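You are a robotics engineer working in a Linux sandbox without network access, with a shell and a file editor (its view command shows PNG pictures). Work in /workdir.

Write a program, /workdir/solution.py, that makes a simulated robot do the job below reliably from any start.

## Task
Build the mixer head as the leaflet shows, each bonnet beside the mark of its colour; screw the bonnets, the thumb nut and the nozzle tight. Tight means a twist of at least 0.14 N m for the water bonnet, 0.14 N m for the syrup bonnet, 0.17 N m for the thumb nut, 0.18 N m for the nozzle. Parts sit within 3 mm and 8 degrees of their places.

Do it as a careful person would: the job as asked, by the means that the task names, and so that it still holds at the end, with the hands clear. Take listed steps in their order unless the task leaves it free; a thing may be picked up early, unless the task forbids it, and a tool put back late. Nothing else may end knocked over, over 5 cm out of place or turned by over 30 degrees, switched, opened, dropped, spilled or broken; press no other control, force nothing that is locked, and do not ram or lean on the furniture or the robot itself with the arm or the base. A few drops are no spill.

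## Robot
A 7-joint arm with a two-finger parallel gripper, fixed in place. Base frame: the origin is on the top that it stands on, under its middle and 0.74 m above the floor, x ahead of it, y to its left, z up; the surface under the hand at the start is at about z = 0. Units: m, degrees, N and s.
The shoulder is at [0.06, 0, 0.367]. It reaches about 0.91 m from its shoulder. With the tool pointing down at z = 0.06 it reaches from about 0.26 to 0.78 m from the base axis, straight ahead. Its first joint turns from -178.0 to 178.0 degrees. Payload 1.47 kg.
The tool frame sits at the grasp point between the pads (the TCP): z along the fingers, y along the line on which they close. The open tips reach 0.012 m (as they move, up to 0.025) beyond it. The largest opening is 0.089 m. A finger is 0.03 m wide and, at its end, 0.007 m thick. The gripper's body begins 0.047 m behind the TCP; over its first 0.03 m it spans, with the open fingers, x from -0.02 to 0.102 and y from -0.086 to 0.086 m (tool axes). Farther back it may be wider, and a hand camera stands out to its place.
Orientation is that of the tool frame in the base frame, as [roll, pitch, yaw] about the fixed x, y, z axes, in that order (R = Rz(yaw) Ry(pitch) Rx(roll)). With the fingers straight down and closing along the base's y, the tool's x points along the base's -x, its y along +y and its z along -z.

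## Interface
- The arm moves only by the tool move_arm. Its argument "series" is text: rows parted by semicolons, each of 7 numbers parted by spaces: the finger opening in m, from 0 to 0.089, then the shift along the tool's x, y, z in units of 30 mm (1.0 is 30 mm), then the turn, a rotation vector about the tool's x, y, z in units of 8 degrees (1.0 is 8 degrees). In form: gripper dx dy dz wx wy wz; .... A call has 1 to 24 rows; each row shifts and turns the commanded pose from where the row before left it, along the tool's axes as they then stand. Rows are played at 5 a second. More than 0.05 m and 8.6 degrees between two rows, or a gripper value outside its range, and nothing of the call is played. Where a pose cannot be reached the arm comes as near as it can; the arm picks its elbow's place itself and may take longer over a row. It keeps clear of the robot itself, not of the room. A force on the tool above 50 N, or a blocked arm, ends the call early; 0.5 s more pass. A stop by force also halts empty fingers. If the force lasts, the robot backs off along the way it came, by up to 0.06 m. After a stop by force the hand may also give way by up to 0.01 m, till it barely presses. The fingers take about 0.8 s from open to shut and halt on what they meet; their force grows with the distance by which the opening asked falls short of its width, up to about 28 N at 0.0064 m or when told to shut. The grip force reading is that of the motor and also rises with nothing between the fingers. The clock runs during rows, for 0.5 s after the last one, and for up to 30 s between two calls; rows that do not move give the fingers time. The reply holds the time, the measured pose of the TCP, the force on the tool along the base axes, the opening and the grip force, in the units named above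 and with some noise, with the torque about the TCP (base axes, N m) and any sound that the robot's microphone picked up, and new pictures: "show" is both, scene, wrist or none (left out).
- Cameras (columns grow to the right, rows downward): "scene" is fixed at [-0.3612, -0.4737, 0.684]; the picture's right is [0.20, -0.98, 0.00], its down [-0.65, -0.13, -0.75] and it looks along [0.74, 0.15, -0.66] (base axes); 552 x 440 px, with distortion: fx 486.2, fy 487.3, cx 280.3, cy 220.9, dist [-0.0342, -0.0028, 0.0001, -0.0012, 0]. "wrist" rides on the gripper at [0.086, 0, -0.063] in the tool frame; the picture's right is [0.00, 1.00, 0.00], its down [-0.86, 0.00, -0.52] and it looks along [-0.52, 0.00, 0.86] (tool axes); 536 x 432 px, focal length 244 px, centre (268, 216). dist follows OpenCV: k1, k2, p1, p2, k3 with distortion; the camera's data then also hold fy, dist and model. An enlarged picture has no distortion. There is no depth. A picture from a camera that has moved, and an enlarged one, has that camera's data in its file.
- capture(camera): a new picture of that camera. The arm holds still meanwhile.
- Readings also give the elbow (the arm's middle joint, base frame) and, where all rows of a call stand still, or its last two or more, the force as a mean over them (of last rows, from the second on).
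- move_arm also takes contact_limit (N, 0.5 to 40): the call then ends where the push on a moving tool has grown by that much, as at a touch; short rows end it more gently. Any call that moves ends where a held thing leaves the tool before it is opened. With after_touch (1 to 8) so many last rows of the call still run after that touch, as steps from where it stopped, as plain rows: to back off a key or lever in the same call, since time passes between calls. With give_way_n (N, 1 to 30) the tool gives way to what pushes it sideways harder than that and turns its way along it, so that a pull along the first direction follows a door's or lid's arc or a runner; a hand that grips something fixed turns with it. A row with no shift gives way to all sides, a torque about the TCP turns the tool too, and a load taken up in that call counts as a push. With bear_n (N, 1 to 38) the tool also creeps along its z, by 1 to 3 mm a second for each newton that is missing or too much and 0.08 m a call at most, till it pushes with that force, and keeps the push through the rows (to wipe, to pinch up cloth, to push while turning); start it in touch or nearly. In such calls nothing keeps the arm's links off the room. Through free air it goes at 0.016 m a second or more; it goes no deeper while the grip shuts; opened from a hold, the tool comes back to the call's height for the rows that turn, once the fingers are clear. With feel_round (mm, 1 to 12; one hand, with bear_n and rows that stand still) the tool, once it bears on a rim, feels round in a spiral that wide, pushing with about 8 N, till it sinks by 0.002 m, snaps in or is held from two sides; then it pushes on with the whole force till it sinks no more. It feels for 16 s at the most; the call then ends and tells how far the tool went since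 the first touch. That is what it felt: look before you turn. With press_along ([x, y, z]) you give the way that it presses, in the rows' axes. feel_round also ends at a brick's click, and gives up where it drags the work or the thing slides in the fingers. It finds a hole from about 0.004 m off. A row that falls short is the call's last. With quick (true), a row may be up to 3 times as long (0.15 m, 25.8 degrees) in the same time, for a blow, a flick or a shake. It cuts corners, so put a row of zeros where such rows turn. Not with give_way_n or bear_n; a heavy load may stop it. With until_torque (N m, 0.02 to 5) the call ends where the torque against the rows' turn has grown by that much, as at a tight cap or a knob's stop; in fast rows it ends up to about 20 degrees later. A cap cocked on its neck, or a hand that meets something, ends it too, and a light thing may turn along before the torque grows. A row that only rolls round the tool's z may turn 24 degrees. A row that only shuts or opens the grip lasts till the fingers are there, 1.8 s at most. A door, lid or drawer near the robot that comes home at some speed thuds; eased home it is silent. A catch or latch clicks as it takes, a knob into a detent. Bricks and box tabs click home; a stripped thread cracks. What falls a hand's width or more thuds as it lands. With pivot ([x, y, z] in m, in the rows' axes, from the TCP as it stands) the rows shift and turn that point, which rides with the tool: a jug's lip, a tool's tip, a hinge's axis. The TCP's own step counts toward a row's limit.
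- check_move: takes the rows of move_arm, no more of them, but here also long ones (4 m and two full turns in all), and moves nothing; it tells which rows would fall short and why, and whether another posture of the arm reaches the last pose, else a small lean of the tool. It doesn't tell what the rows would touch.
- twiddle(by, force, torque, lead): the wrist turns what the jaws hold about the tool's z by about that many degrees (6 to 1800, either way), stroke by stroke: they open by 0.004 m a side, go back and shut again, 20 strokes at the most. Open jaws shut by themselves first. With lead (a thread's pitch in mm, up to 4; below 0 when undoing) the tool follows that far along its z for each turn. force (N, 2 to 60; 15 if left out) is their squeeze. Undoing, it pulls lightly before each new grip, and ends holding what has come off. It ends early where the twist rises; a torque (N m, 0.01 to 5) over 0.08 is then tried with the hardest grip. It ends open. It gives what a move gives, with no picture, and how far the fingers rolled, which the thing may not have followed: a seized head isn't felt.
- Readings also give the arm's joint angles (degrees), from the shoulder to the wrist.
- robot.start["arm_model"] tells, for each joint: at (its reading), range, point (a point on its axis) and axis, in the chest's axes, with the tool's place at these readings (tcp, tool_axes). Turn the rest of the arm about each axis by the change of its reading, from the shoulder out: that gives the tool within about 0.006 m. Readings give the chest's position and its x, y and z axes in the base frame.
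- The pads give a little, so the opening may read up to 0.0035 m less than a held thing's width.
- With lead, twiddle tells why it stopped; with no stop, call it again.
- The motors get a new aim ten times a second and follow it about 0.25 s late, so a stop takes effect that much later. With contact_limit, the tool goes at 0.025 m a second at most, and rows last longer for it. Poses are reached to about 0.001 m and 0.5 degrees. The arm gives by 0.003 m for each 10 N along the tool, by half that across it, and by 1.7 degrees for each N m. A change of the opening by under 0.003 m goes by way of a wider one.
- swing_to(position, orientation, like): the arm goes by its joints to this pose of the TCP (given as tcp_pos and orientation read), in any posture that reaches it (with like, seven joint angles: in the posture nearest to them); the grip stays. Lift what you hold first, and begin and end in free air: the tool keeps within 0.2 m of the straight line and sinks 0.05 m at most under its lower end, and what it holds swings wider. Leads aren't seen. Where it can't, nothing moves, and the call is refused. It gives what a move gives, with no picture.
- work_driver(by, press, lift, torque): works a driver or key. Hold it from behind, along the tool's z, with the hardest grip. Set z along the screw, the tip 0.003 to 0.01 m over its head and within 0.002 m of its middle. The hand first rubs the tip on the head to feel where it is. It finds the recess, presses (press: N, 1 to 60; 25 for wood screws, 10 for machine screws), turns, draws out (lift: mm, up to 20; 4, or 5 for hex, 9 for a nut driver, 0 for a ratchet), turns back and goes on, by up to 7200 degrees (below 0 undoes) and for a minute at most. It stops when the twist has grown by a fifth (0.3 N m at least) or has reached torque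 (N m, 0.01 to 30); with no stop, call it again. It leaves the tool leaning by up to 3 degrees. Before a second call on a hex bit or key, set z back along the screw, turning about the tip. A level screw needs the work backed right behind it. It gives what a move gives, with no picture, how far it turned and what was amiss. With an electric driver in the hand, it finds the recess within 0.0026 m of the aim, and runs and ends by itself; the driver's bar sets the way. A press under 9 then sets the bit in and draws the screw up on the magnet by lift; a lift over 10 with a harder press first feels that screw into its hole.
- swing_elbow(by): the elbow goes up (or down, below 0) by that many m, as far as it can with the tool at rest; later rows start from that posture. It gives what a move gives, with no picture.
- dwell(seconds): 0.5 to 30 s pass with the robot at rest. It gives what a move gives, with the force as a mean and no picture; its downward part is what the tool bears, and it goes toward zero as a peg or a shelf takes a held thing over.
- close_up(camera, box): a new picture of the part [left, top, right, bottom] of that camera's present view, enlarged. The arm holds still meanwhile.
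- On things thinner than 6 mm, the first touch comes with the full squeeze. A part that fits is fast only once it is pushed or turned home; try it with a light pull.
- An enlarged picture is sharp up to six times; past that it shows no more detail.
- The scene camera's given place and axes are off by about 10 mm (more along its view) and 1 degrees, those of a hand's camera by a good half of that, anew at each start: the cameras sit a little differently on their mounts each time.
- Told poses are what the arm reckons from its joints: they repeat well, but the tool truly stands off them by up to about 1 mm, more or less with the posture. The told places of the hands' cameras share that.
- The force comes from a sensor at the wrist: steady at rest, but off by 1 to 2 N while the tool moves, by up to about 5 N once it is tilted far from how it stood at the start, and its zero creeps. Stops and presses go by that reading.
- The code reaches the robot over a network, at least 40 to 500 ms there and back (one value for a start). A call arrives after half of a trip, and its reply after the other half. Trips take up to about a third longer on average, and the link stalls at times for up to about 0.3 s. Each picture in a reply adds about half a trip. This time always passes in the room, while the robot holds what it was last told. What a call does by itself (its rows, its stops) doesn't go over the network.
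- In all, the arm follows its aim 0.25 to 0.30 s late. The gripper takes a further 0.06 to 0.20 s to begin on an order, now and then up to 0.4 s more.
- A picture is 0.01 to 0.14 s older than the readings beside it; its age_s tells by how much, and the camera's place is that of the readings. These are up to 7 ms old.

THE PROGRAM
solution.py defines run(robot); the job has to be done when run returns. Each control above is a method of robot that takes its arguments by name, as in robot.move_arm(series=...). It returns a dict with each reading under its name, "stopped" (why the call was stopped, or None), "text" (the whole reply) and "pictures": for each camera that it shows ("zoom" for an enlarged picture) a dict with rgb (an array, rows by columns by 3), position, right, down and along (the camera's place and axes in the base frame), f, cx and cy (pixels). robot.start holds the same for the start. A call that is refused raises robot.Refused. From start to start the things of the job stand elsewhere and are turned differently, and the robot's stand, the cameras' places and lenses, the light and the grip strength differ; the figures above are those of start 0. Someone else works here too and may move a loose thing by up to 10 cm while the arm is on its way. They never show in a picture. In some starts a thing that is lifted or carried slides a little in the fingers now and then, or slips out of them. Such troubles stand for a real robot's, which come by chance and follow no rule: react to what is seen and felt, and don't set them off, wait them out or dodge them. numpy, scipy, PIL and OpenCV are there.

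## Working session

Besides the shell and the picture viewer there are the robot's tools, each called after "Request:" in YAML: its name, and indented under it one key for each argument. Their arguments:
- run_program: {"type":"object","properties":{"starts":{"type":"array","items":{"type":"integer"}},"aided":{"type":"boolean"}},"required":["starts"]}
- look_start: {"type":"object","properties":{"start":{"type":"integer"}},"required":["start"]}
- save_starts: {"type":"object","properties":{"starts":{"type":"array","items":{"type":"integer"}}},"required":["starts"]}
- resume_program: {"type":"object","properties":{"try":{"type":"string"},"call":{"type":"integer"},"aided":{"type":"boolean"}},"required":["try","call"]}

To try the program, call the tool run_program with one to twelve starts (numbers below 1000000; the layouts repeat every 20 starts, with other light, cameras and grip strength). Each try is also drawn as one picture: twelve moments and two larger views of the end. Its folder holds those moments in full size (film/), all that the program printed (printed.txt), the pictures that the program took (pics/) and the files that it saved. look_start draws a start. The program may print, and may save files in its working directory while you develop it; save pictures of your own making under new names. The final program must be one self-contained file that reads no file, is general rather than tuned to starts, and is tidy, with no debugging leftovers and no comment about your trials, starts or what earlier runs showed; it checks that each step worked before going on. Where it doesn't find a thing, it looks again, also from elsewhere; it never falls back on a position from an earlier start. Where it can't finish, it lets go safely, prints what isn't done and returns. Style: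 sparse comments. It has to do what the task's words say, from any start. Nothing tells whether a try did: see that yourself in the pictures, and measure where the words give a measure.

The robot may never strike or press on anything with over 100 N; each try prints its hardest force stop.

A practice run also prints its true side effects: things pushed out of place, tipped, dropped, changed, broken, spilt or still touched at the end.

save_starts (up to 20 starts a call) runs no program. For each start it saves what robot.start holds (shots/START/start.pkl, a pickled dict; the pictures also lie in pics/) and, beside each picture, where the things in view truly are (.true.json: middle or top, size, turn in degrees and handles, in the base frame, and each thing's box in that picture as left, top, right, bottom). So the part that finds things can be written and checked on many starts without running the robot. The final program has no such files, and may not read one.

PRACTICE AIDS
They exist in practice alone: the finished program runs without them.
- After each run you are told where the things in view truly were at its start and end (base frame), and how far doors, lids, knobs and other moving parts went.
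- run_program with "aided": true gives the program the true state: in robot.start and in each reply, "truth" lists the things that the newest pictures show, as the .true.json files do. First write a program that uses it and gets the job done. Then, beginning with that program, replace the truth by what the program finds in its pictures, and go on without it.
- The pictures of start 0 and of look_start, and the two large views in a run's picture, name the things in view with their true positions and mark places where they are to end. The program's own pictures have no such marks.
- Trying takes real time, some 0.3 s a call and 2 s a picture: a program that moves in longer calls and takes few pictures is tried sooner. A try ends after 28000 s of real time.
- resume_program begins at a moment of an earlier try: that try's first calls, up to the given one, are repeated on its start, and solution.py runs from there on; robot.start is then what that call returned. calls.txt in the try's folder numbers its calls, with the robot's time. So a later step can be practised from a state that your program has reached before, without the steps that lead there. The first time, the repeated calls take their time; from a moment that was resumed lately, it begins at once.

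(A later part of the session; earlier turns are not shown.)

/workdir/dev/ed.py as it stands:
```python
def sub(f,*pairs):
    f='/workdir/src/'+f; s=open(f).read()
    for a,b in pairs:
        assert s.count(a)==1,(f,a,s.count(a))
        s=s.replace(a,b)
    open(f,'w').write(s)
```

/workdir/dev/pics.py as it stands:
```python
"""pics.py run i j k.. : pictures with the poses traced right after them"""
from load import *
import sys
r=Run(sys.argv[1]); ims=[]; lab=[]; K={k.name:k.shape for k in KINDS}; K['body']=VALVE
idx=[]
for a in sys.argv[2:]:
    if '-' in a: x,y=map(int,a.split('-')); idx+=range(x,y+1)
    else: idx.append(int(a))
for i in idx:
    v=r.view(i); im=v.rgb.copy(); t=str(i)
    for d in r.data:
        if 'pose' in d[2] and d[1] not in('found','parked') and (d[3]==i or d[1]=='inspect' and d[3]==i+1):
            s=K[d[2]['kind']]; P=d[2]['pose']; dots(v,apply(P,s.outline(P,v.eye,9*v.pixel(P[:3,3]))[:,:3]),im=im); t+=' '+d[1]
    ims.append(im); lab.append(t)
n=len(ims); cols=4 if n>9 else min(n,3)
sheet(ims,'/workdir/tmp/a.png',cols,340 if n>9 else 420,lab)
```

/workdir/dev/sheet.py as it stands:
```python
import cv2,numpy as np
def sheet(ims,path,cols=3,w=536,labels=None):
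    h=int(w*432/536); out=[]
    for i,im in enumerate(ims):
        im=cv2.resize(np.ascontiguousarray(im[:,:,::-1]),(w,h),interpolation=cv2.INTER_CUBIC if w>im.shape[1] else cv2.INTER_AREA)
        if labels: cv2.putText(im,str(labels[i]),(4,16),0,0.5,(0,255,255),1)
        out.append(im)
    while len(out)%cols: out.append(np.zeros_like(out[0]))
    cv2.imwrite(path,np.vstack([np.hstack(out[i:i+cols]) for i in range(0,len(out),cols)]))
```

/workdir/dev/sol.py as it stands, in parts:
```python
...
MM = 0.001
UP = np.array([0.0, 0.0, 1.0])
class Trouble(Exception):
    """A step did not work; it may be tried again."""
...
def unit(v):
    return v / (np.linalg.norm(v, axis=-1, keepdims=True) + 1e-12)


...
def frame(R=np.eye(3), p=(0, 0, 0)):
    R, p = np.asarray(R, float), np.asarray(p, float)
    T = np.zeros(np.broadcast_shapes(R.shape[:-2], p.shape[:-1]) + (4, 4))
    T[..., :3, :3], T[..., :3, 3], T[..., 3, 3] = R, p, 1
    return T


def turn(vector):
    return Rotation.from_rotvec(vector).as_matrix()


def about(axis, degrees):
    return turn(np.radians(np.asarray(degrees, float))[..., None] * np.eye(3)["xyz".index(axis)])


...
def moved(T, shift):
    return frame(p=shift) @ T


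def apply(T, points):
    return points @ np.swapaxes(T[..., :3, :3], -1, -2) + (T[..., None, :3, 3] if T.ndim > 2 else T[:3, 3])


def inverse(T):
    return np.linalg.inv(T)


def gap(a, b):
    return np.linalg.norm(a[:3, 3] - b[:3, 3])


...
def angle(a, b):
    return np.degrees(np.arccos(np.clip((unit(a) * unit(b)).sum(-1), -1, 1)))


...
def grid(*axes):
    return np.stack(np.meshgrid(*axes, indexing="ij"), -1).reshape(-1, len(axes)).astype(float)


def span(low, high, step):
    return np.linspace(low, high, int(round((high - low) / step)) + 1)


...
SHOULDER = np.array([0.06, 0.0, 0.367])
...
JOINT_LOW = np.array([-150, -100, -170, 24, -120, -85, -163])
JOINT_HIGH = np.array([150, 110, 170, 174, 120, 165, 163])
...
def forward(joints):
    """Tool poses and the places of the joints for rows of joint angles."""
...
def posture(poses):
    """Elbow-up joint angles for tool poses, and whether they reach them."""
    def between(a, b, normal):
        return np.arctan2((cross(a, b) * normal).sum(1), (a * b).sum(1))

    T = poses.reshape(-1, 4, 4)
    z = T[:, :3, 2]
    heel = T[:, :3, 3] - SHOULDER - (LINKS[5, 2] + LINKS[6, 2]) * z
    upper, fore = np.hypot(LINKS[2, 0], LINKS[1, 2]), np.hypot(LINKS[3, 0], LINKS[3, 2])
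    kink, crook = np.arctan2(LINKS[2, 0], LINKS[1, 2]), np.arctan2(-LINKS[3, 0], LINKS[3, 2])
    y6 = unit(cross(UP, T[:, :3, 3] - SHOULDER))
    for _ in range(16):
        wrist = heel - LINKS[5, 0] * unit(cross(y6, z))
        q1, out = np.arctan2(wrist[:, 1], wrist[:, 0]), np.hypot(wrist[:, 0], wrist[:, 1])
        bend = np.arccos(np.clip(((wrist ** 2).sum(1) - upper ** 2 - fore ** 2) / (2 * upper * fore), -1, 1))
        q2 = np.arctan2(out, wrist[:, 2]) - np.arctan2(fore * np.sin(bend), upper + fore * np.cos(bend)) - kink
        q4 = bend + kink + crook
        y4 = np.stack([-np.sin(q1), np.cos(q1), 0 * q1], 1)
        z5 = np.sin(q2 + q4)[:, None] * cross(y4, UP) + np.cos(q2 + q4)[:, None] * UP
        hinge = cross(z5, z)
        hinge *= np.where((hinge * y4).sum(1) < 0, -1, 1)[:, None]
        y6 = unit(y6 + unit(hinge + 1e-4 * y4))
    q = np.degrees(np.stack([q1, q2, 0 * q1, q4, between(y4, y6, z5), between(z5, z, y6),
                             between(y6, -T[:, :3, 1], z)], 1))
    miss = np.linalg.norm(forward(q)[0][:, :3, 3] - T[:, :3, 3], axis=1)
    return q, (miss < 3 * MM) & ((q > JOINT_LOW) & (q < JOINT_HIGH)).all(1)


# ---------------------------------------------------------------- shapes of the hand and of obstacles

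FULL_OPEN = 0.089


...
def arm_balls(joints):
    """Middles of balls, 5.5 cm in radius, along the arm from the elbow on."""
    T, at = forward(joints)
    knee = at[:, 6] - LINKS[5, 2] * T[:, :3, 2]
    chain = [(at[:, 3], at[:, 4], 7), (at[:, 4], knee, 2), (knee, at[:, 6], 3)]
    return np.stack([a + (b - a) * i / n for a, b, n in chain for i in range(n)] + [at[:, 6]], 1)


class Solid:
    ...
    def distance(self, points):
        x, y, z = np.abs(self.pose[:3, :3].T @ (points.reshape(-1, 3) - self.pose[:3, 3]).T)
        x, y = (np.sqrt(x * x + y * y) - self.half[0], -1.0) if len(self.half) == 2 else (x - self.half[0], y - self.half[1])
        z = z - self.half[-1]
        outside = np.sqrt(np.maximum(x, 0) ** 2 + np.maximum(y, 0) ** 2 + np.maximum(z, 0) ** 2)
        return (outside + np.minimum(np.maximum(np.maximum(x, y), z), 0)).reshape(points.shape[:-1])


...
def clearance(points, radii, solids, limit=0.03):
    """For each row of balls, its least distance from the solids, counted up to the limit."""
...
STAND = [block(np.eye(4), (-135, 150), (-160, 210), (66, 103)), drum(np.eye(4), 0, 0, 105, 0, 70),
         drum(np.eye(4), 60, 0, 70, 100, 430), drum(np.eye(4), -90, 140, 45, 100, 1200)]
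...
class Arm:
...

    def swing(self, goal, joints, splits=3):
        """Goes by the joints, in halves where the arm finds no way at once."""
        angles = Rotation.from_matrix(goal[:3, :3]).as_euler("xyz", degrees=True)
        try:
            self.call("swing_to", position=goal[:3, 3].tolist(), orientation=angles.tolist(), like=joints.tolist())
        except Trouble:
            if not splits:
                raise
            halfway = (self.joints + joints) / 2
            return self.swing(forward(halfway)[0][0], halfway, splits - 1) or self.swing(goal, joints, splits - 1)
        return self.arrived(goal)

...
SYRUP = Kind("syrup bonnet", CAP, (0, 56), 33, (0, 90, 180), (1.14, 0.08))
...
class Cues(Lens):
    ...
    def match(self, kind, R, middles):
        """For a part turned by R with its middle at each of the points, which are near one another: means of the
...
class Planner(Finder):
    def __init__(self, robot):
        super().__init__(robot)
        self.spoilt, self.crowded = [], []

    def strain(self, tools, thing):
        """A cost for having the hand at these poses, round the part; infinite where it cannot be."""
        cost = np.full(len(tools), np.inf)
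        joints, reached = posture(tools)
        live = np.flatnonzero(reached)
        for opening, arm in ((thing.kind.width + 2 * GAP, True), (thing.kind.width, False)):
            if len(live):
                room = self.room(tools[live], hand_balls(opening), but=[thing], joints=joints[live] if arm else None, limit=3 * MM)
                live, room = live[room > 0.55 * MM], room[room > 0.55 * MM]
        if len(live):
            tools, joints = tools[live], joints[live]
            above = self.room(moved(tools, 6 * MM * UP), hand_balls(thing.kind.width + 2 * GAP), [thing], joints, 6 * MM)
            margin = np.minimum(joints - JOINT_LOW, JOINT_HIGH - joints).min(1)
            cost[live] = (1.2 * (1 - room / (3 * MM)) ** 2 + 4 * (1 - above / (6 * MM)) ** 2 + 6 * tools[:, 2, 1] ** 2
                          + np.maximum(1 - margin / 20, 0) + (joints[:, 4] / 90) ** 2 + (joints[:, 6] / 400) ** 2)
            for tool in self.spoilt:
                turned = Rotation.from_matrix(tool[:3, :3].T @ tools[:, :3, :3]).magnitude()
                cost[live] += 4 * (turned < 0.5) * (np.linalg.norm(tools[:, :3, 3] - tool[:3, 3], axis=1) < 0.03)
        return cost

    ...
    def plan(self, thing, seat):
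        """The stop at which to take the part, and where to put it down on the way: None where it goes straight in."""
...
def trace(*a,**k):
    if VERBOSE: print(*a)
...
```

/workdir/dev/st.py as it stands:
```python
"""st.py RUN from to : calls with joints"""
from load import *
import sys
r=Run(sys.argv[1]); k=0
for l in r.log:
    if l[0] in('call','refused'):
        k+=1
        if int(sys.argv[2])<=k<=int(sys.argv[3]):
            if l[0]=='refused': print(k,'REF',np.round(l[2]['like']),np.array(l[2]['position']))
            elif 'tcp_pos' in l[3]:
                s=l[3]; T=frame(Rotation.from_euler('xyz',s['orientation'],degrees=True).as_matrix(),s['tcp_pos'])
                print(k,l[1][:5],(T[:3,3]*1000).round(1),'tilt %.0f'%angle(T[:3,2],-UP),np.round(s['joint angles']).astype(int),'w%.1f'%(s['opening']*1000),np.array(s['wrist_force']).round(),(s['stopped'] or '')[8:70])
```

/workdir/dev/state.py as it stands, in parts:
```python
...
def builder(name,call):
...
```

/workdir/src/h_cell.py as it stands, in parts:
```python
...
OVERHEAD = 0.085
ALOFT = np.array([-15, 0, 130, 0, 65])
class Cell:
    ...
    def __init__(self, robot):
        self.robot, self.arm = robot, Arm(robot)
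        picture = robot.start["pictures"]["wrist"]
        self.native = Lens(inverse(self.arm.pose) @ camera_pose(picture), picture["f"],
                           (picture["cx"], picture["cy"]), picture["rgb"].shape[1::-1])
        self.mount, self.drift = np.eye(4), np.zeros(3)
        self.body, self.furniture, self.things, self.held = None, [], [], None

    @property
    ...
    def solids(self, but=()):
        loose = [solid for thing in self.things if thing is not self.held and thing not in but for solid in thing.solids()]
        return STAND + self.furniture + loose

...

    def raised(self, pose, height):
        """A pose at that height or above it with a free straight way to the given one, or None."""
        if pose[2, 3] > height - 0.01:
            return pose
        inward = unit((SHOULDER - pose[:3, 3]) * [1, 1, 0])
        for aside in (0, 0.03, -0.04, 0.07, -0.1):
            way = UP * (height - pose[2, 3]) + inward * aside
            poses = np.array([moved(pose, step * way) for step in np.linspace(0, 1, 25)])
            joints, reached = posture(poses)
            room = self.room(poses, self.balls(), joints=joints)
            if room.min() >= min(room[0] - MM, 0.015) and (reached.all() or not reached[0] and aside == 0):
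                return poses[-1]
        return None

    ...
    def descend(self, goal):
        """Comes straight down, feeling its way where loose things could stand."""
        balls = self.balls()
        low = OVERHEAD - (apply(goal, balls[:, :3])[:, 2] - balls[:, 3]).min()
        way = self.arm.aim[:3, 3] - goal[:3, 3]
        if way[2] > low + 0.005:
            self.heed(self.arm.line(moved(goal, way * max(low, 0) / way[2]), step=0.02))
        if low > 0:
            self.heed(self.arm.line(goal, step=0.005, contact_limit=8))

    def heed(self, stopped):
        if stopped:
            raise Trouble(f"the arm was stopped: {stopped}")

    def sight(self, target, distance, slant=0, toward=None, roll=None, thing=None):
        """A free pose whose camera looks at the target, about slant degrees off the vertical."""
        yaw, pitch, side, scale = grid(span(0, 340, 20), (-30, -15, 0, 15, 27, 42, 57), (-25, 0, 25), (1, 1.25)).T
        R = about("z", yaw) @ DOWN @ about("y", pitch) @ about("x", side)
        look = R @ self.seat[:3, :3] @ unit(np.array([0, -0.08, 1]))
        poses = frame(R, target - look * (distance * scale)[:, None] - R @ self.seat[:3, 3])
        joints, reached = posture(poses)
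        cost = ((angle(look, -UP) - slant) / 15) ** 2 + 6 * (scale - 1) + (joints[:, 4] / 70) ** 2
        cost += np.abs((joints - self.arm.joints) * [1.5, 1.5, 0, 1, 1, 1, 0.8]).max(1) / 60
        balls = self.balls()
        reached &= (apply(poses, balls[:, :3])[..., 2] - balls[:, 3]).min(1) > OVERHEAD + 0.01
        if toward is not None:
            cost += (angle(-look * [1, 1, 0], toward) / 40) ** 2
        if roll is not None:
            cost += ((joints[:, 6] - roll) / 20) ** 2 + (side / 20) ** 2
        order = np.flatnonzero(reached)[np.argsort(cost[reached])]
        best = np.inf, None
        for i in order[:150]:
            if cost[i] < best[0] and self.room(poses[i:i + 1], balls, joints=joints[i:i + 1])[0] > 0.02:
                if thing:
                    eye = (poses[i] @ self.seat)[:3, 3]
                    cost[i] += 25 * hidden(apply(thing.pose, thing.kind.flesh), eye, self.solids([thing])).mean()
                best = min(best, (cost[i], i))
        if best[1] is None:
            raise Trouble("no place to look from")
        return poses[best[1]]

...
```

```bash
cd /workdir/dev && python3 - <<'E'
from ed import sub
sub('b_arm.py',('''    def swing(self, goal, joints, splits=3):
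        """Goes by the joints, in halves where the arm finds no way at once."""
''','''    def swing(self, joints, goal=None, splits=3):
        """Goes by the joints, in halves where the arm finds no way at once."""
        goal = forward(joints)[0][0] if goal is None else goal
'''),('''            halfway = (self.joints + joints) / 2
            return self.swing(forward(halfway)[0][0], halfway, splits - 1) or self.swing(goal, joints, splits - 1)
''','''            return self.swing((self.joints + joints) / 2, None, splits - 1) or self.swing(joints, goal, splits - 1)
'''))
sub('a_base.py',('''    return np.stack([a + (b - a) * i / n for a, b, n in chain for i in range(n)] + [at[:, 6]], 1)
''','''    aside = 0.035 * about("z", np.atleast_2d(joints)[:, 0])[:, :, 1]
    return np.stack([a + (b - a) * i / n for a, b, n in chain for i in range(n)] + [at[:, 6], at[:, 3] + aside, at[:, 3] - aside], 1)
'''),
('''def gap(a, b):
    return np.linalg.norm(a[:3, 3] - b[:3, 3])
''','''def gap(a, b):
    return np.linalg.norm(a[..., :3, 3] - b[..., :3, 3], axis=-1)
'''),
('''    return q, (miss < 3 * MM) & ((q > JOINT_LOW) & (q < JOINT_HIGH)).all(1)
''','''    return q, (miss < 3 * MM) & ((q > JOINT_LOW) & (q < JOINT_HIGH)).all(1)


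def between(start, finish):
    """The postures along a swing."""
    return np.linspace(start, finish, int(np.abs(finish - start).max() / 2) + 3)
'''),
('''    def between(a, b, normal):''','''    def swept(a, b, normal):'''),
('''between(y4, y6, z5), between(z5, z, y6),
                             between(y6, -T[:, :3, 1], z)], 1))''','''swept(y4, y6, z5), swept(z5, z, y6), swept(y6, -T[:, :3, 1], z)], 1))'''))
s=open('/workdir/src/h_cell.py').read()
a=s.index('    def raised(self'); b=s.index('    def heed(')
s=s[:a]+'''    def lowest(self, poses):
        balls = self.balls()
        return (apply(poses, balls[:, :3])[..., 2] - balls[:, 3]).min(-1)

    def mishaps(self, poses):
        """How often something has gone wrong with the hand at about these poses."""
        return sum((Rotation.from_matrix(pose[:3, :3].T @ poses[:, :3, :3]).magnitude() < 0.5) * (gap(poses, pose) < 0.075)
                   for pose in self.spoilt)

    def opens_out(self, poses, joints):
        room = self.room(poses, self.balls(), joints=joints)
        return room.min() >= min(room[0] - MM, 0.015)

    def raised(self, pose, height):
        """A pose at that height or above it with a free straight way to the given one, or None."""
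        if pose[2, 3] > height - 0.01:
            return pose
        inward = unit((SHOULDER - pose[:3, 3]) * [1, 1, 0])
        for aside in (0, 0.03, -0.04, 0.07, -0.1):
            way = UP * (height - pose[2, 3]) + inward * aside
            poses = np.array([moved(pose, step * way) for step in np.linspace(0, 1, 25)])
            joints, reached = posture(poses)
            if reached.all() and np.abs(np.diff(joints, axis=0)).max() < 8 and self.opens_out(poses, joints):
                return poses[-1]
        return None

    def lifted(self, joints, height):
        """A list with a posture, if there is one, that has the hand at that height and a free swing to the given one."""
        options = joints + grid([0], span(-36, 0, 3), [0], span(-30, 15, 3), [0], span(-20, 30, 5), [0])
        options = options[((options > np.minimum(JOINT_LOW, joints - 1)) & (options < np.maximum(JOINT_HIGH, joints + 1))).all(1)]
        poses, pose = forward(options)[0], forward(joints)[0][0]
        high = np.flatnonzero(poses[:, 2, 3] > height)
        cost = gap(poses[high], pose) + 0.002 * angle(poses[high, :3, 2], pose[:3, 2])
        for option in options[high[np.argsort(cost)[:200:5]]]:
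            path = between(joints, option)
            if self.opens_out(forward(path)[0], path) and self.lowest(forward(path)[0]).argmin() == 0:
                return [option]
        return []

    def rise(self, height):
        """Lifts the hand, in a straight line where it can."""
        pose = self.raised(self.arm.aim, height)
        if pose is None:
            for joints in self.lifted(self.arm.joints, height):
                trace("lifted", joints)
                self.heed(self.arm.swing(joints))
        elif pose is not self.arm.aim:
            self.heed(self.arm.line(pose))

    def clear_route(self, finish, counts):
        """Postures for swings that pass over everything to the finish, with one of these counts of them on the way; or None."""
        start = self.arm.joints
        for shares in ([], [0.5], [0], [1], [0, 1]):
            route = [np.r_[via[0], ALOFT, via[6]] for share in shares for via in [start + share * (finish - start)]] + [finish]
            joints = np.vstack([between(a, b) for a, b in zip([start] + route, route)])
            poses = forward(joints)[0]
            if len(shares) in counts and self.lowest(poses).min() > OVERHEAD:
                room = self.room(poses, self.balls(), joints=joints)
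                need = np.minimum(*[room[end] - MM + 0.15 * gap(poses, poses[end]) for end in (0, -1)])
                if (room >= np.minimum(need, 0.018)).all():
                    return route
        return None

    def travel(self, goal):
        """Goes up as far as needed, swings over and comes down."""
        finish, refusals = posture(goal)[0][0], 0
        for height in (0, 0.14, 0.18, 0.23, 0.3, 0.4):
            above = self.raised(goal, height)
            over = (self.lifted(finish, height) + [finish], goal) if above is None else (list(posture(above)[0]), above)
            for lift, (tail, end) in ((0, ([finish], goal)), (0, over), (height, ([finish], goal)), (height, over)):
                if refusals < 3:
                    self.rise(lift)
                route = self.clear_route(tail[0], range(refusals, 3 if lift > 0.15 else 1))
                if route:
                    route += tail[1:]
                    trace("via" if len(route) > 1 else None, len(route), len(tail))
                    try:
                        stopped = next(filter(None, (self.arm.swing(joints, end if joints is route[-1] else None) for joints in route)), None)
                    except Trouble:
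                        refusals += 1
                        continue
                    self.heed(stopped)
                    return None if end is goal else self.descend(goal)
        self.spoilt.append(goal)
        raise Trouble("no clear way")

    def descend(self, goal):
        """Comes straight down, feeling its way where loose things could stand."""
        low, way = OVERHEAD - self.lowest(goal), self.arm.aim[:3, 3] - goal[:3, 3]
        if way[2] > low + 0.005:
            self.heed(self.arm.line(moved(goal, way * max(low, 0) / way[2]), step=0.02))
        if low > 0:
            self.heed(self.arm.line(goal, step=0.005, contact_limit=8))

'''+s[b:]
open('/workdir/src/h_cell.py','w').write(s)
sub('h_cell.py',('''        self.body, self.furniture, self.things, self.held = None, [], [], None
''','''        self.body, self.furniture, self.things, self.held, self.spoilt = None, [], [], None, []
'''),
('''        balls = self.balls()
        reached &= (apply(poses, balls[:, :3])[..., 2] - balls[:, 3]).min(1) > OVERHEAD + 0.01
''','''        cost += 10 * self.mishaps(poses)
        reached &= self.lowest(poses) > OVERHEAD + 0.01
'''),("self.room(poses[i:i + 1], balls, joints","self.room(poses[i:i + 1], self.balls(), joints"))
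sub('i_plan.py',('''        self.spoilt, self.crowded = [], []
''','''        self.crowded = []
'''),('''(joints[:, 4] / 90) ** 2 + (joints[:, 6] / 400) ** 2)
            for tool in self.spoilt:
                turned = Rotation.from_matrix(tool[:3, :3].T @ tools[:, :3, :3]).magnitude()
                cost[live] += 4 * (turned < 0.5) * (np.linalg.norm(tools[:, :3, 3] - tool[:3, 3], axis=1) < 0.03)
''','''(joints[:, 4] / 90) ** 2 + (joints[:, 6] / 400) ** 2
                          + 4 * self.mishaps(tools))
'''))
E
cd .. && python3 dev/build.py && cd dev && cat > t19.py <<'E'
from state import *
import sol
sol.VERBOSE=True
def dry(b):
    def setq(q,T): b.arm.state=dict(b.arm.state,**{'joint angles':list(q),'tcp_pos':T[:3,3],'orientation':Rotation.from_matrix(T[:3,:3]).as_euler('xyz',degrees=True)}); b.arm.aim=T
    def swing(q,goal=None): T=forward(q)[0][0]; print('  swing',q.round(),T[:3,3]); setq(q,T)
    def line(T,**k): print('  line',T[:3,3]); setq(posture(T)[0][0],T)
    b.arm.swing,b.arm.line=swing,line
if __name__=='__main__':
    for name,call,seat in (('015_start100',268,7),('015_start108',275,7)):
        r,b,S=builder(name,call); dry(b); t=[t for t in b.things if t.kind is SYRUP][0]; stop,tg=b.plan(t,S[seat]); b.travel(moved(stop.tool,stop.way)); print('back'); b.travel(b.sight(b.body[:3,3],.3))
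    r,b,S=builder('015_start102',779); dry(b); b.travel(b.sight(b.body[:3,3],.3))
    for q in ([-80,-36,0,156,10,72,-144],[-74,-35,-6,155,8,70,-138],[-76,-29,-5,151,10,67,-130]): print(clearance(arm_balls(np.array([q],float)),.055,STAND,.1))
E
OMP_NUM_THREADS=1 timeout 300 python3 t19.py; python3 tr.py 015 109; python3 tr.py 015 110
```

```text
plan syrup bonnet 5.570274448053694 75.00000000003071 None
  line [ 0.28 -0.2   0.14]
via 2 2
  swing [-73.  -4.   0. 170. -53. -23.  37.] [ 0.28 -0.28  0.18]
  swing [-73.  11.  -0. 173. -53. -23.  37.] [ 0.26 -0.2   0.09]
back
lifted [-73.31  10.61   0.   173.44 -52.86 -38.22  37.15]
  swing [-73.  11.   0. 173. -53. -38.  37.] [ 0.3  -0.22  0.14]
None 1 1
  swing [-36.  -6.  -0. 153.  -3.  18.   7.] [ 0.39 -0.24  0.2 ]
plan syrup bonnet 2.045739135013236 30.000000000198483 None
  line [0.55 0.04 0.14]
via 2 2
  swing [ 40.  40.   0. 126.  89. -59.  -8.] [0.53 0.06 0.18]
  swing [ 40.  58.   0. 114.  89. -59.  -8.] [0.53 0.07 0.09]
back
lifted [ 39.63  46.42   0.   126.32  89.16 -59.28  -8.41]
  swing [ 40.  46.   0. 126.  89. -59.  -8.] [0.51 0.05 0.14]
lifted [ 39.63  37.42   0.   132.32  89.16 -59.28  -8.41]
  swing [ 40.  37.   0. 132.  89. -59.  -8.] [0.51 0.04 0.19]
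None 1 1
  swing [ -32.   12.   -0.  127.   30.   56. -133.] [ 0.46 -0.16  0.19]
lifted [ 16.8 -13.4  -1.7 165.2  -0.6  49.8  -0.8]
  swing [ 17. -13.  -2. 165.  -1.  50.  -1.] [0.25 0.05 0.14]
None 1 1
  swing [-46.   5.  -0. 133. -36.  50. 120.] [ 0.3  -0.36  0.21]
[-0.01]
[-0.02]
[0.]
## 015_start109 felt 5
53/p21  stop: stopped in row 3: the force on the tool passed its limit at 50 N (the readings are from after the stop); the commanded
## 015_start110 felt 4
32/p16 inspect nozzle 0.44 [0.3 1.1 0.12] tilt 0.10 z 12.12
224/p77 felt 48.97 [ 0.72 -0.26] [-6.6 7.1 6.7]
225/p77 TROUBLE water bonnet the water bonnet would not go in
235/p80 felt 48.29 [0.86 0.24] [ 0.1 -6.4 7.3]
236/p80 TROUBLE water bonnet the water bonnet would not go in
238/p80  stop: stopped in row 5: the force on the tool passed its limit at 50 N (the readings are from after the stop); the commanded
238/p80 TROUBLE water bonnet the arm was stopped: stopped in row 5: the force on the tool passed its limit at 50 N (the readings are 
240/p81 hold water bonnet 0.38 0.47 SLID [-2.71 0.38 10.27] 6.08 open 32.40
241/p81  stop: stopped in row 1: the force on the tool passed its limit at 50 N (the readings are from after the stop); the commanded
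241/p81 TROUBLE water bonnet the arm was stopped: stopped in row 1: the force on the tool passed its limit at 50 N (the readings are 
243/p82 hold water bonnet 0.36 0.55 SLID [-1.04 0.04 -1.66] 0.77 open 32.40
244/p82  stop: stopped in row 1: the held thing left the tool; the commanded pose is now the measured one
244/p82 TROUBLE water bonnet the arm was stopped: stopped in row 1: the held thing left the tool; the commanded pose is now the measu
294/p92 hold syrup bonnet 0.36 0.56 SLID [ 0.47 0.09 -4.63] 0.57 open 32.40
```

```bash
cd /workdir/dev && sed -n '/===== sleeve/,/===== piston/p' ../runs/015_start109/trace.txt | cut -c1-130 | head -17; python3 st.py 015_start109 46 56; echo; sed -n '/===== water/,/===== syrup/p' ../runs/015_start110/trace.txt | grep -v "stop:\|twiddle" | cut -c1-120; python3 st.py 015_start110 221 248
```

```text
[28 p14 35s] ===== sleeve
[32 p16 61s] inspect sleeve 0.77 [-0.23  0.09  0.02] tilt 0.06 z 0.02
[33 p17 61s] plan sleeve 1.21 0.00 None
[38 p18 70s] hover sleeve 0.72 [-0.56  0.03  0.  ]
[42 p18 77s] shut -0.00 [-0.17 -0.53  0.52] [0.  0.1 0.2]
[44 p19 78s] hold sleeve 0.51 0.51  [0.33 0.24 0.  ] 0.00 open 18.00
[49 p20 84s] hold sleeve 0.43 0.42  [-0.   -0.01  0.03] 0.00 open 18.00
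[50 p21 84s] body [-0.16 -0.31 -0.03]
[52 p21 88s]    stop: stopped in row 7: the force on the tool changed by as much as was asked; the commanded pose now lies on the 
[52 p21 88s] sunk 49.67 of 33.00 [-0.4  0.1  0.4]
[53 p21 92s]    stop: stopped in row 3: the force on the tool passed its limit at 50 N (the readings are from after the stop); the
[53 p21 92s] felt 31.77 [-0.09 -0.05] [-0.4  0.2  0.5]
[56 p22 95s] body [-0.14 -0.21 -0.  ]
[56 p22 95s] seated sleeve 0.68 0.68 [-0.25 -0.25 27.  ] 0.00
[56 p22 95s] ===== sleeve
[60 p24 102s] inspect sleeve 0.74 [-0.32  0.2   0.06] tilt 0.04 z 0.06
[61 p25 102s] plan sleeve 1.39 0.00 None
46 swing [ 384.6 -226.3  179.8] tilt 0 [-21   1 -13 144   0  35  -5] w18.0 [ 0.  0. -0.] 
47 move_ [ 384.2 -226.2  128.5] tilt 0 [-22   9 -13 145   4  26  -8] w18.0 [ 0. -0.  0.] 
48 move_ [ 384.7 -226.   107.3] tilt 0 [-22  13 -12 145   7  22 -10] w18.0 [-0.  0. -0.] 
51 move_ [ 384.9 -226.    99.1] tilt 0 [-23  15 -11 145   8  21 -10] w18.0 [ 0.  0. -0.] 
52 move_ [ 384.6 -225.9   93.1] tilt 0 [-23  16 -11 144   8  20 -11] w18.0 [-0.  0.  0.] in row 7: the force on the tool changed by as much as was aske
53 move_ [ 384.  -225.9   75.2] tilt 0 [-24  19  -9 144  10  17 -12] w18.0 [-0.  0.  0.] in row 3: the force on the tool passed its limit at 50 N (the 
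54 move_ [ 384.  -225.8   75.1] tilt 0 [-24  19  -9 144  10  17 -12] w27.9 [-0.  0. -0.] 
55 move_ [ 384.1 -225.2  136.9] tilt 0 [-21   8 -13 145   4  27  -7] w27.9 [ 0.  0. -0.] 

[200 p70 336s] ===== water bonnet
[204 p72 340s] inspect water bonnet 0.78 [ 0.52 -0.17 -0.25] tilt 0.12 z 11.75
[205 p73 340s] plan water bonnet 1.58 45.00 None
[208 p74 345s] hover water bonnet 0.86 [-0.08 -0.03 -0.  ]
[212 p74 352s] shut -0.20 [-0.39  0.45  0.06] [ 0.   0.1 -0.2]
[214 p75 354s] hold water bonnet 0.72 0.82  [-0.44 -0.17 -0.  ] 0.00 open 32.80
[218 p75 363s] via 1
[219 p76 363s] hold water bonnet 0.71 0.70  [ 0.   -0.09 -0.17] 0.00 open 32.80
[220 p77 363s] body [-1.03  0.4  -0.39]
[223 p77 373s] sunk 53.47 of 45.20 [ 0.   0.3 -0.8]
[224 p77 391s] felt 48.97 [ 0.72 -0.26] [-6.6  7.1  6.7]
[225 p77 392s] sunk 48.89 of 45.20 [-0.7  0.3 -0.5]
[225 p77 392s] TROUBLE water bonnet the water bonnet would not go in
[228 p78 395s] hold water bonnet 0.75 0.79  [-0.   -0.11 -0.31] 0.00 open 32.80
[230 p79 397s] hold water bonnet 0.73 0.77  [-0.    0.02 -0.08] 0.00 open 32.80
[231 p80 397s] body [-0.84  0.57 -0.45]
[234 p80 407s] sunk 48.77 of 45.20 [-1.   1.4  3.3]
[235 p80 424s] felt 48.29 [0.86 0.24] [ 0.1 -6.4  7.3]
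[236 p80 426s] sunk 48.29 of 45.20 [0.2 0.1 0.2]
[236 p80 426s] TROUBLE water bonnet the water bonnet would not go in
[238 p80 429s] TROUBLE water bonnet the arm was stopped: stopped in row 5: the force on the tool passed its limit at 50 
[240 p81 430s] hold water bonnet 0.38 0.47 SLID [-2.71  0.38 10.27] 6.08 open 32.40
[241 p81 432s] TROUBLE water bonnet the arm was stopped: stopped in row 1: the force on the tool passed its limit at 50 
[243 p82 433s] hold water bonnet 0.36 0.55 SLID [-1.04  0.04 -1.66] 0.77 open 32.40
[244 p82 435s] TROUBLE water bonnet the arm was stopped: stopped in row 1: the held thing left the tool; the commanded p
[250 p84 444s] body [-0.65 -0.6   0.44]
[250 p84 444s] seated water bonnet 0.87 0.88 [ 0.01  0.71 44.  ] 0.00
[253 p85 448s] body [-1.15 -0.48 -0.2 ]
[275 p86 530s] body [-0.93 -0.54  0.31]
[275 p86 530s] seated water bonnet 0.68 0.66 [-0.35  0.36 41.  ] 0.00
[275 p86 530s] ===== syrup bonnet
221 move_ [ 375.6 -477.5  153.1] tilt 45 [-54  31   0 137   7 -33  -2] w32.8 [-0.  0. -0.] 
222 move_ [ 375.6 -476.6  118.3] tilt 45 [-55  38   1 135   6 -37  -2] w32.8 [-0.  0. -1.] 
223 move_ [ 375.6 -477.1  108.5] tilt 45 [-55  39   1 134   6 -38  -1] w32.8 [ 0.  0. -1.] in row 9: the force on the tool changed by as much as was aske
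224 move_ [ 376.3 -477.   103.9] tilt 46 [-53  41  -1 133   6 -39  -1] w32.8 [-7.  7.  7.] 
225 move_ [ 376.4 -476.9  103.8] tilt 46 [-53  41  -1 133   7 -40  -1] w32.8 [-1.  0. -0.] in row 4: the force on the tool changed by as much as was aske
226 move_ [ 376.4 -476.9  103.8] tilt 46 [-53  41  -1 133   7 -40  -1] w32.8 [-0.  0. -0.] 
227 move_ [ 376.3 -477.1  164. ] tilt 46 [-51  29  -2 137   8 -32  -2] w32.8 [ 0.  0. -1.] 
229 swing [ 376.  -476.9  155.3] tilt 45 [-53  30  -1 137   6 -33  -1] w32.8 [-0.  0. -0.] 
232 move_ [ 375.9 -476.6  152.3] tilt 45 [-53  31  -1 137   6 -33  -1] w32.8 [-0. -0. -1.] 
233 move_ [ 375.8 -476.8  118.3] tilt 45 [-53  38  -1 135   6 -37   0] w32.8 [ 0.  0. -0.] 
234 move_ [ 375.9 -476.9  104.1] tilt 45 [-53  40  -1 133   5 -39   0] w32.8 [-1.  1.  3.] 
235 move_ [ 376.6 -476.3  103. ] tilt 48 [-49  42  -3 133  11 -43   1] w32.4 [ 0. -6.  7.] 
236 move_ [ 376.7 -476.3  103. ] tilt 48 [-49  43  -3 133  12 -43   1] w32.4 [0. 0. 0.] in row 3: the force on the tool changed by as much as was aske
237 move_ [ 376.7 -476.3  103. ] tilt 48 [-49  43  -3 133  12 -43   1] w32.4 [0. 0. 0.] 
238 move_ [ 375.3 -473.3  112.1] tilt 46 [-48  39  -4 134  12 -39   0] w32.4 [-1. -0.  0.] in row 5: the force on the tool passed its limit at 50 N (the 
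239 move_ [ 375.3 -473.4  112.1] tilt 46 [-48  39  -4 134  12 -39   0] w32.4 [-1. -0. -0.] 
241 move_ [ 375.  -472.9  114.5] tilt 44 [-47  38  -4 134  13 -36   0] w32.4 [ 0.  0. -1.] in row 1: the force on the tool passed its limit at 50 N (the 
242 move_ [ 375.  -472.9  114.5] tilt 44 [-47  38  -4 134  13 -36   0] w32.4 [ 0. -0. -0.] 
244 move_ [ 376.1 -473.5  141.4] tilt 44 [-46  33  -5 136  14 -32  -1] w0.0 [ 1.  0. -0.] in row 1: the held thing left the tool; the commanded pose is 
245 move_ [ 376.  -473.6  141.3] tilt 44 [-46  33  -5 136  14 -32  -1] w0.0 [ 0. -0. -0.] 
246 move_ [ 376.  -473.6  141.2] tilt 44 [-46  33  -5 136  14 -32  -1] w88.9 [ 0.  0. -0.] 
247 swing [ 383.9 -484.5  189.3] tilt 0 [-56  30   0  99   0  51 -37] w88.9 [ 0.  0. -0.] 
```

```bash
cd /workdir/dev && cat > t20.py <<'E'
"""insertion stats"""
from load import *
import sys,re,collections
pose=lambda p,o: frame(Rotation.from_euler('xyz',o,degrees=True).as_matrix(),p)
E=[]; out=collections.defaultdict(list)
for d in sorted(glob.glob('/workdir/runs/%s_start*'%sys.argv[1])):
    n=d.split('/')[-1]; log=pickle.load(open(d+'/log.pkl','rb')); cmd=None; k=0; err={}; P={}
    for l in log:
        if l[0] in('call','refused'): k+=1
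        if l[0]!='call': continue
        if l[1]=='swing_to': cmd=pose(l[2]['position'],l[2]['orientation'])
        elif l[1]=='move_arm' and cmd is not None:
            for row in l[2]['series'].split(';'):
                v=np.array(row.split(),float); cmd=cmd@frame(turn(np.radians(8*v[4:])),v[1:4]*.03)
        if 'tcp_pos' in l[3]:
            T=pose(l[3]['tcp_pos'],l[3]['orientation']); P[k]=T
            if cmd is not None: err[k]=(T-cmd)[:3,3]/MM
            if l[3]['stopped'] or l[1]=='twiddle': cmd=T
    kind=None; prev=''
    for l in open(d+'/trace.txt'):
        m=re.match(r'\[(\d+) p(\d+) (\d+)s\] (.*)',l); t=m[4]; c=int(m[1])
        if t.startswith('====='): kind=t[6:].split()[-1]
        if t.startswith('sunk') and prev=='body':
            f,dep=float(t.split()[1]),float(t.split()[3]); E.append([*err[c-1][:2],*err[c][:2],f>dep+2.2]); s='%.0f'%f if f>dep+2.2 else '.'
            if f>dep+2.2: s+='(e%.1f t%.0f'%(np.hypot(*err[c][:2]),angle(P[c][:3,2],-UP))
            out[kind].append(s)
        if t.startswith('felt'): v=[float(x) for x in re.findall(r'-?\d+\.?\d*',t)]; out[kind][-1]+=' >%.0f d%.1f)'%(v[0],gap(P[c]*[[1],[1],[0],[1]],P[c-1]*[[1],[1],[0],[1]])/MM)
        if t.split()[0] in('body','sunk','felt'): prev=t.split()[0]
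for k,v in out.items(): print(k,' '.join(v))
E=np.array(E); print(len(E),'std',E.std(0),'corr',np.corrcoef(E[:,:2].ravel(),E[:,2:4].ravel())[0,1],'resid',(E[:,2:4]-E[:,:2]).std(), 'caught',E[E[:,4]>0][:,:4].std(0))
E
OMP_NUM_THREADS=1 timeout 500 python3 t20.py 015; grep -h " tied" ../runs/015_*/trace.txt | cut -c14-90
```

```text
sleeve 49(e0.9 t0 >31 d1.9) . . . 49(e0.6 t0 >32 d1.3) 49(e0.8 t0 >31 d3.5) . 50(e0.5 t0 >32 d2.0) . . . . . . . . 50(e0.5 t0 >32 d0.6) 50(e0.6 t0 >33 d1.9) 50(e0.6 t30 >29 d1.3) . 49(e0.3 t0 >32 d0.4) . 48(e0.3 t30 >32 d0.1) 50(e0.6 t0 >31 d1.6)
piston . . . . 61(e1.2 t0 >36 d3.6) . . . . . . . . . . . . . . . . . . .
spring . . . . . . . . . . . . . . . . . . . . . . . .
bonnet . . . 50(e0.7 t0 >44 d2.8) . . 50(e0.4 t0 >45 d1.6) 50(e0.2 t0 >45 d1.0) . . . 50(e1.2 t60 >45 d2.7) . . 50(e1.0 t30 >45 d1.3) . 53(e0.4 t45 >49 d0.7) 49(e0.4 t45 >48 d0.9) . . 50(e1.6 t60 >45 d2.4) . .
coil . . . . . . . 77(e0.1 t0 >39 d1.5) . . . . . . . 77(e0.5 t15 >39 d1.1) . . . 43(e0.1 t0 >39 d0.6)
yoke . . . . 89(e0.6 t30 >73 d0.5) . . . . .
nut 88(e0.5 t30 >77 d0.4) . 89(e0.5 t13 >79 d2.7) . . . . . .
seal . . 47(e0.2 t0 >41 d1.8) . . . . . .
diffuser 50(e0.7 t0 >40 d0.8) . 50(e0.3 t0 >40 d1.2) 49(e0.0 t0 >40 d0.3) 50(e0.3 t0 >40 d1.3) 50(e0.7 t0 >40 d0.9) . . .
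nozzle . . . . . 52(e0.9 t15 >48 d0.6) . . 52(e1.0 t0 >48 d0.9)
161 std [0.34 0.38 0.4  0.38 0.4 ] corr 0.5825887040757068 resid 0.3598059426049451 caught [0.4  0.41 0.46 0.4 ]
tied [-0.74  0.12 -0.39] [ 86.15  -0.02 -63.38]
tied [ 0.1  -0.59  0.04] [ 86.09  -0.02 -62.9 ]
] tied [-0.48  0.41  0.17] [ 86.16   0.02 -62.65]
tied [-0.39 -0.28 -0.54] [ 86.16  -0.34 -63.76]
tied [ 0.65 -0.25  0.46] [ 86.11  -0.06 -62.59]
tied [0.62 0.16 0.04] [ 86.32   0.08 -62.83]
tied [ 0.38  0.25 -0.69] [ 86.21  -0.08 -63.71]
tied [ 0.46 -0.42  0.04] [ 86.35   0.26 -62.76]
tied [-0.27 -0.04 -0.15] [ 85.97   0.09 -63.16]
tied [ 0.1   0.31 -0.4 ] [ 86.32   0.19 -63.22]
tied [-0.06 -0.65 -0.04] [ 86.34   0.02 -62.95]
tied [ 0.55 -0.01  0.14] [ 86.23  -0.02 -62.99]
```

```bash
cd /workdir/dev && for s in 101 103 105 106 107 112 113; do python3 tr.py 015 $s 12; done; grep -h calibrated ../runs/015_*/trace.txt | cut -d']' -f2- | cut -c1-80 | awk 'NR%2==0'
```

```text
## 015_start101 felt 2

## 015_start103 felt 2
32/p16 inspect nozzle 0.16 [ 4.25 -5.85 -2.76] tilt 99.70 z 40.35
40/p20 inspect spring 0.10 [-1. -4. -3.24] tilt 90.00 z 6.76
44/p22 inspect nozzle 0.19 [-10.9 1.97 -0.01] tilt 90.25 z 37.35
48/p24 inspect spring 0.30 [ 0. 5.25 -5.63] tilt 22.99 z -4.83
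184/p68 inspect spring 0.33 [ 3.75 2.62 -8.25] tilt 36.87 z -11.88
185/p69 plan spring inf None None
209/p75 parked thumb nut 1.35
217/p77 inspect spring -0.02 [-7. 14. 10.64] tilt 90.00 z 6.76
217/p77 hunt ['spring']
## 015_start105 felt 5
68/p29 plan sleeve 7.31 75.00 None
97/p37 plan piston 8.81 60.00 park 0
120/p40 parked piston 0.63
282/p84 inspect syrup bonnet 0.10 [ 1.97 -8.97 -20.49] tilt 79.92 z 15.02
282/p84 hunt ['syrup bonnet']
440/p126 hold thumb nut 0.04 0.61 SLID [-0.16 0.03 -3.22] 1.98 open 23.10
## 015_start106 felt 2
32/p16 inspect syrup bonnet 0.88 [-1.77 1.06 7.01] tilt 75.77 z 15.95
258/p81 hold syrup bonnet 0.52 0.64 SLID [-0.26 0.05 -2.63] 3.10 open 31.90
372/p106 TROUBLE yoke the fingers did not close on the yoke as they should
380/p109 plan yoke 8.83 30.00 None
390/p110 TROUBLE yoke the fingers did not close on the yoke as they should
398/p113 plan yoke 12.84 30.00 None
408/p114 TROUBLE yoke the fingers did not close on the yoke as they should
416/p117 plan yoke 7.96 30.00 None
426/p118 TROUBLE yoke the fingers did not close on the yoke as they should
434/p121 plan yoke 16.72 30.00 None
444/p122 TROUBLE yoke the fingers did not close on the yoke as they should
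452/p125 plan yoke 20.68 30.00 None
## 015_start107 felt 2
32/p16 inspect nozzle 0.53 [0.76 4.23 2.4 ] tilt 5.90 z 2.59
169/p60 TROUBLE spring the spring is not where it was
175/p62 inspect spring -0.02 [ 8. 14. 0.] tilt 0.00 z 0.00
175/p62 hunt ['spring']
213/p77 plan water bonnet 22.53 130.00 park 90
232/p80 parked water bonnet 1.88
248/p84  stop: stopped in row 10: the arm was blocked (forearm on something outside); the commanded pose is now the measured one
248/p84 TROUBLE water bonnet the hand met something on its way to the water bonnet
257/p86 inspect water bonnet 0.78 [ 5.75 -0.07 0.21] tilt 89.92 z 15.91
431/p123 plan yoke 6.96 30.00 None
## 015_start112 felt 2

## 015_start113 felt 4
51/p22 TROUBLE sleeve the fingers did not close on the sleeve as they should
86/p32 inspect sleeve 0.03 [6.98 4.01 0.03] tilt 0.00 z -0.00
86/p32 hunt ['sleeve']
 calibrated 6 [  3.63  -3.26 -10.5 ] [ 399.65 -254.26] 0.05 0.14
 calibrated 6 [ 1.26 -2.19  1.55] [463.36 173.64] 45.01 0.13
 calibrated 6 [-0.66 -6.79  5.73] [ 255.06 -400.81] 90.22 0.34
 calibrated 6 [-7.1   3.25  0.31] [ 255.4  -300.47] 90.02 0.14
 calibrated 6 [-0.43  4.37 -2.76] [ 303.39 -400.53] 90.01 0.16
 calibrated 6 [ 5.66 -1.61  9.46] [499.79  45.49] -0.00 0.16
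 calibrated 6 [-3.25  4.16 -7.44] [ 551.94 -205.43] -0.00 0.29
 calibrated 6 [ -5.46   0.56 -10.38] [ 463.25 -102.23] 135.01 0.21
 calibrated 6 [-0.6   2.67  2.8 ] [ 450.02 -205.83] -0.12 0.12
 calibrated 6 [-1.68 -1.57 -0.17] [ 321.51 -454.58] 135.49 0.20
 calibrated 6 [ 0.41  6.93 -1.37] [ 463.19 -173.64] 134.93 0.17
 calibrated 6 [ 1.25 -4.08  4.08] [ 463.24 -102.  ] 134.95 0.18
```

```bash
cd /workdir/dev && sed -n '/===== yoke/,/===== thumb/p' ../runs/015_start106/trace.txt | grep -v "stop:\|TROUBLE" | cut -c1-120 | head -12;  sed -n '/===== yoke/,/===== thumb/p' ../runs/015_start106/trace.txt | grep -v "stop:\|TROUBLE" | cut -c1-120 | tail -10; python3 st.py 015_start106 366 373; python3 st.py 015_start107 243 250; sed -n '/===== water/,/===== syrup/p' ../runs/015_start107/trace.txt | grep  "plan\|parked" | cut -c1-120; grep -m1 -B3 TROUBLE ../runs/015_start113/trace.txt | cut -c1-120; OMP_NUM_THREADS=1 python3 pics.py 015_start106 103-108
```

```text
[356 p102 610s] ===== yoke
[361 p104 615s] inspect yoke 0.66 [ 0.15 -0.63  0.1 ] tilt 0.10 z 20.10
[362 p105 615s] plan yoke 4.76 30.00 None
[367 p106 622s] hover yoke 0.82 [ 0.03  0.05 -0.  ]
[371 p106 628s] shut 6.00 [ 0.47  0.03 -0.14] [-0.4  0.9 -0.3]
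[379 p108 639s] inspect yoke 0.69 [ 0.07 -0.16 -0.1 ] tilt 0.12 z 20.00
[380 p109 639s] plan yoke 8.83 30.00 None
[385 p110 646s] hover yoke 0.81 [-0.12  0.15 -0.  ]
[389 p110 653s] shut 6.00 [ 0.42 -0.28 -0.15] [-0.4  0.2 -0.3]
[397 p112 663s] inspect yoke 0.66 [ 0.35  0.24 -0.  ] tilt 0.14 z 19.99
[398 p113 663s] plan yoke 12.84 30.00 None
[403 p114 672s] hover yoke 0.79 [-0.27 -0.17 -0.  ]
[457 p126 746s] hover yoke 0.81 [-0.56  0.17 -0.  ]
[461 p126 753s] shut -0.50 [0.81 0.32 0.6 ] [0.3 0.9 1.3]
[463 p127 755s] hold yoke 0.67 0.64  [-0.88  0.19 -0.  ] 0.00 open 23.50
[467 p128 761s] hold yoke 0.72 0.71  [-0.    0.09 -0.44] 0.00 open 23.50
[468 p129 761s] body [-0.04 -0.15  0.19]
[470 p129 765s] sunk 88.70 of 74.00 [-0.8  0.8 -1.3]
[471 p129 768s] felt 73.21 [ 0.38 -0.51] [-0.3  0.2  0.5]
[474 p130 772s] body [-0.15 -0.11  0.15]
[474 p130 772s] seated yoke 0.72 0.73 [ 0.25  0.   70.  ] 0.00
[474 p130 772s] ===== thumb nut
366 move_ [848.8  12.5 103.7] tilt 30 [  0  66   1  64   9  21 -15] w34.1 [-0.  1. -1.] 
368 move_ [848.9  12.7  97.7] tilt 30 [  0  66   1  64   9  20 -15] w34.1 [ 0.  0. -0.] 
369 move_ [849.5  12.7  49.1] tilt 30 [  0  74   1  58   9  18 -15] w34.1 [ 0.  1. -0.] 
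370 move_ [849.5  12.6  43.2] tilt 30 [  0  75   1  57   9  18 -15] w34.1 [ 0.  1. -1.] 
371 move_ [849.5  12.6  43.5] tilt 30 [  0  75   1  58   9  18 -15] w30.0 [-0.  1. -0.] 
372 move_ [849.5  12.6  43.5] tilt 30 [  0  75   1  58   9  18 -15] w33.6 [ 0.  0. -1.] 
373 move_ [849.5  12.6  43.5] tilt 30 [  0  75   1  58   9  18 -15] w33.6 [-0.  1. -1.] 
243 swing [ 368.6 -374.1  180.3] tilt 61 [-18  39  -2 133  76 -58   9] w43.1 [ 1. -0.  0.] 
244 move_ [ 369.6 -374.4  114.6] tilt 61 [-18  51  -3 129  72 -59  18] w43.1 [ 1.  0. -0.] 
245 move_ [ 369.1 -374.5   90.4] tilt 61 [-19  56  -2 126  70 -61  20] w43.1 [1. 0. 0.] 
247 move_ [ 369.8 -374.2   84. ] tilt 61 [-19  57  -2 126  70 -61  21] w43.1 [1. 0. 0.] 
248 move_ [ 379.1 -371.2   53.1] tilt 61 [-18  63  -2 120  70 -61  23] w43.1 [ 1.  0. -0.] in row 10: the arm was blocked (forearm on something outside);
249 move_ [ 379.1 -371.2   53. ] tilt 61 [-18  63  -2 120  70 -61  23] w43.1 [1. 0. 0.] 
250 move_ [ 378.9 -371.    90.6] tilt 61 [-18  56  -2 125  72 -60  20] w43.1 [ 1. -0. -0.] 
[213 p77 286s] plan water bonnet 22.53 130.00 park 90
[232 p80 317s] parked water bonnet 1.88
[240 p83 328s] plan water bonnet 3.05 30.00 None
[258 p87 355s] plan water bonnet 3.76 60.00 None
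[41 p21 80s] plan sleeve 1.21 0.00 None
[46 p22 87s] hover sleeve 0.76 [-0.6   0.58  0.  ]
[50 p22 94s] shut -10.80 [ 0.17  0.32 -0.23] [ 0.1 -0.1  0.2]
[51 p22 95s] TROUBLE sleeve the fingers did not close on the sleeve as they should
```

View /workdir/tmp/a.png

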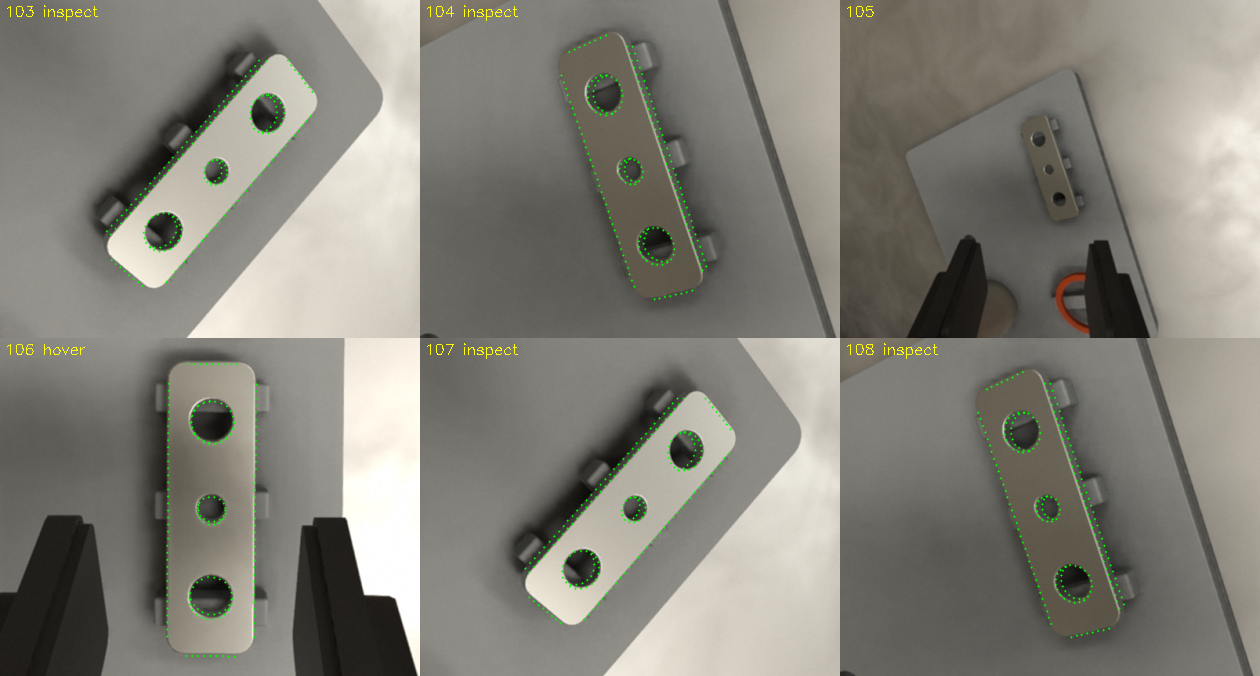

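```bash
cd /workdir/dev && cat > t21.py <<'E'
from state import *
r,b,S=builder('015_start107',248); q=b.arm.joints; T,at=forward(q); print(q); print(at[0]*1000)
P=arm_balls(q[None])[0]; inv=inverse(b.body)
for i,p in enumerate(P):
    d=[(s.distance(p[None])[0],s) for s in b.solids()]; m,s=min(d,key=lambda e:e[0])
    if m<.1: print(i,(p*1000).round(),'%.1f'%(m*1000),(apply(inv,s.pose[:3,3])*1000).round(),'top',round(s.top*1000), 'rel',((s.pose[:3,3]*[1,1,0]+UP*s.top-p)@about('z',q[0])*1000).round())
k=0
for l in r.log:
    if l[0] in('call','refused'): k+=1
    if k==248 and l[0]=='call': print(l[3]['text'][-500:]); break
E
OMP_NUM_THREADS=1 python3 t21.py; ls ../runs/015_start107/film/; cat ../runs/015_start107/film/*.json 2>/dev/null | head -5
```

```text
[-18.1  63.3  -2.  120.5  70.  -60.9  22.7]
[[  60.      0.    367.  ]
 [  60.      0.    367.  ]
 [ 308.8   -81.32  498.65]
 [ 330.64  -90.39  451.78]
 [ 378.86 -118.43  105.08]
 [ 378.86 -118.43  105.08]
 [ 382.28 -239.97  125.08]]
7 [ 379. -118.  105.] 84.5 [-261.   57.   41.] top 69 rel [-74. -56. -36.]
12 [ 382. -240.  125.] 83.5 [-97. -88.  37.] top 76 rel [ 86. -28. -49.]
0.0431
gripper_force: 0.1
joint angles: [-18.1, 63.3, -2.0, 120.5, 70.0, -60.9, 22.7]
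elbow: [0.3308, -0.09, 0.4521]
joints allow a turn about the tool's z of: [170.0, -360.0]
the forearm leant on something, up to 56 N
chest position: [-0.0001, 0.0, 0.3669]
chest axes: [[1.0, 0.0, 0.0], [0.0, 1.0, 0.0], [0.0, 0.0, 1.0]]
hardest press of base, trunk or arm so far: 55 N
stops so far: 1
stopped in row 10: the arm was blocked (forearm on something outside); the commanded pose is now the measured one
00_0s.png
01_54s.png
02_91s.png
03_135s.png
04_192s.png
05_267s.png
06_368s.png
07_510s.png
08_708s.png
09_828s.png
10_969s.png
11_1088s.png
```

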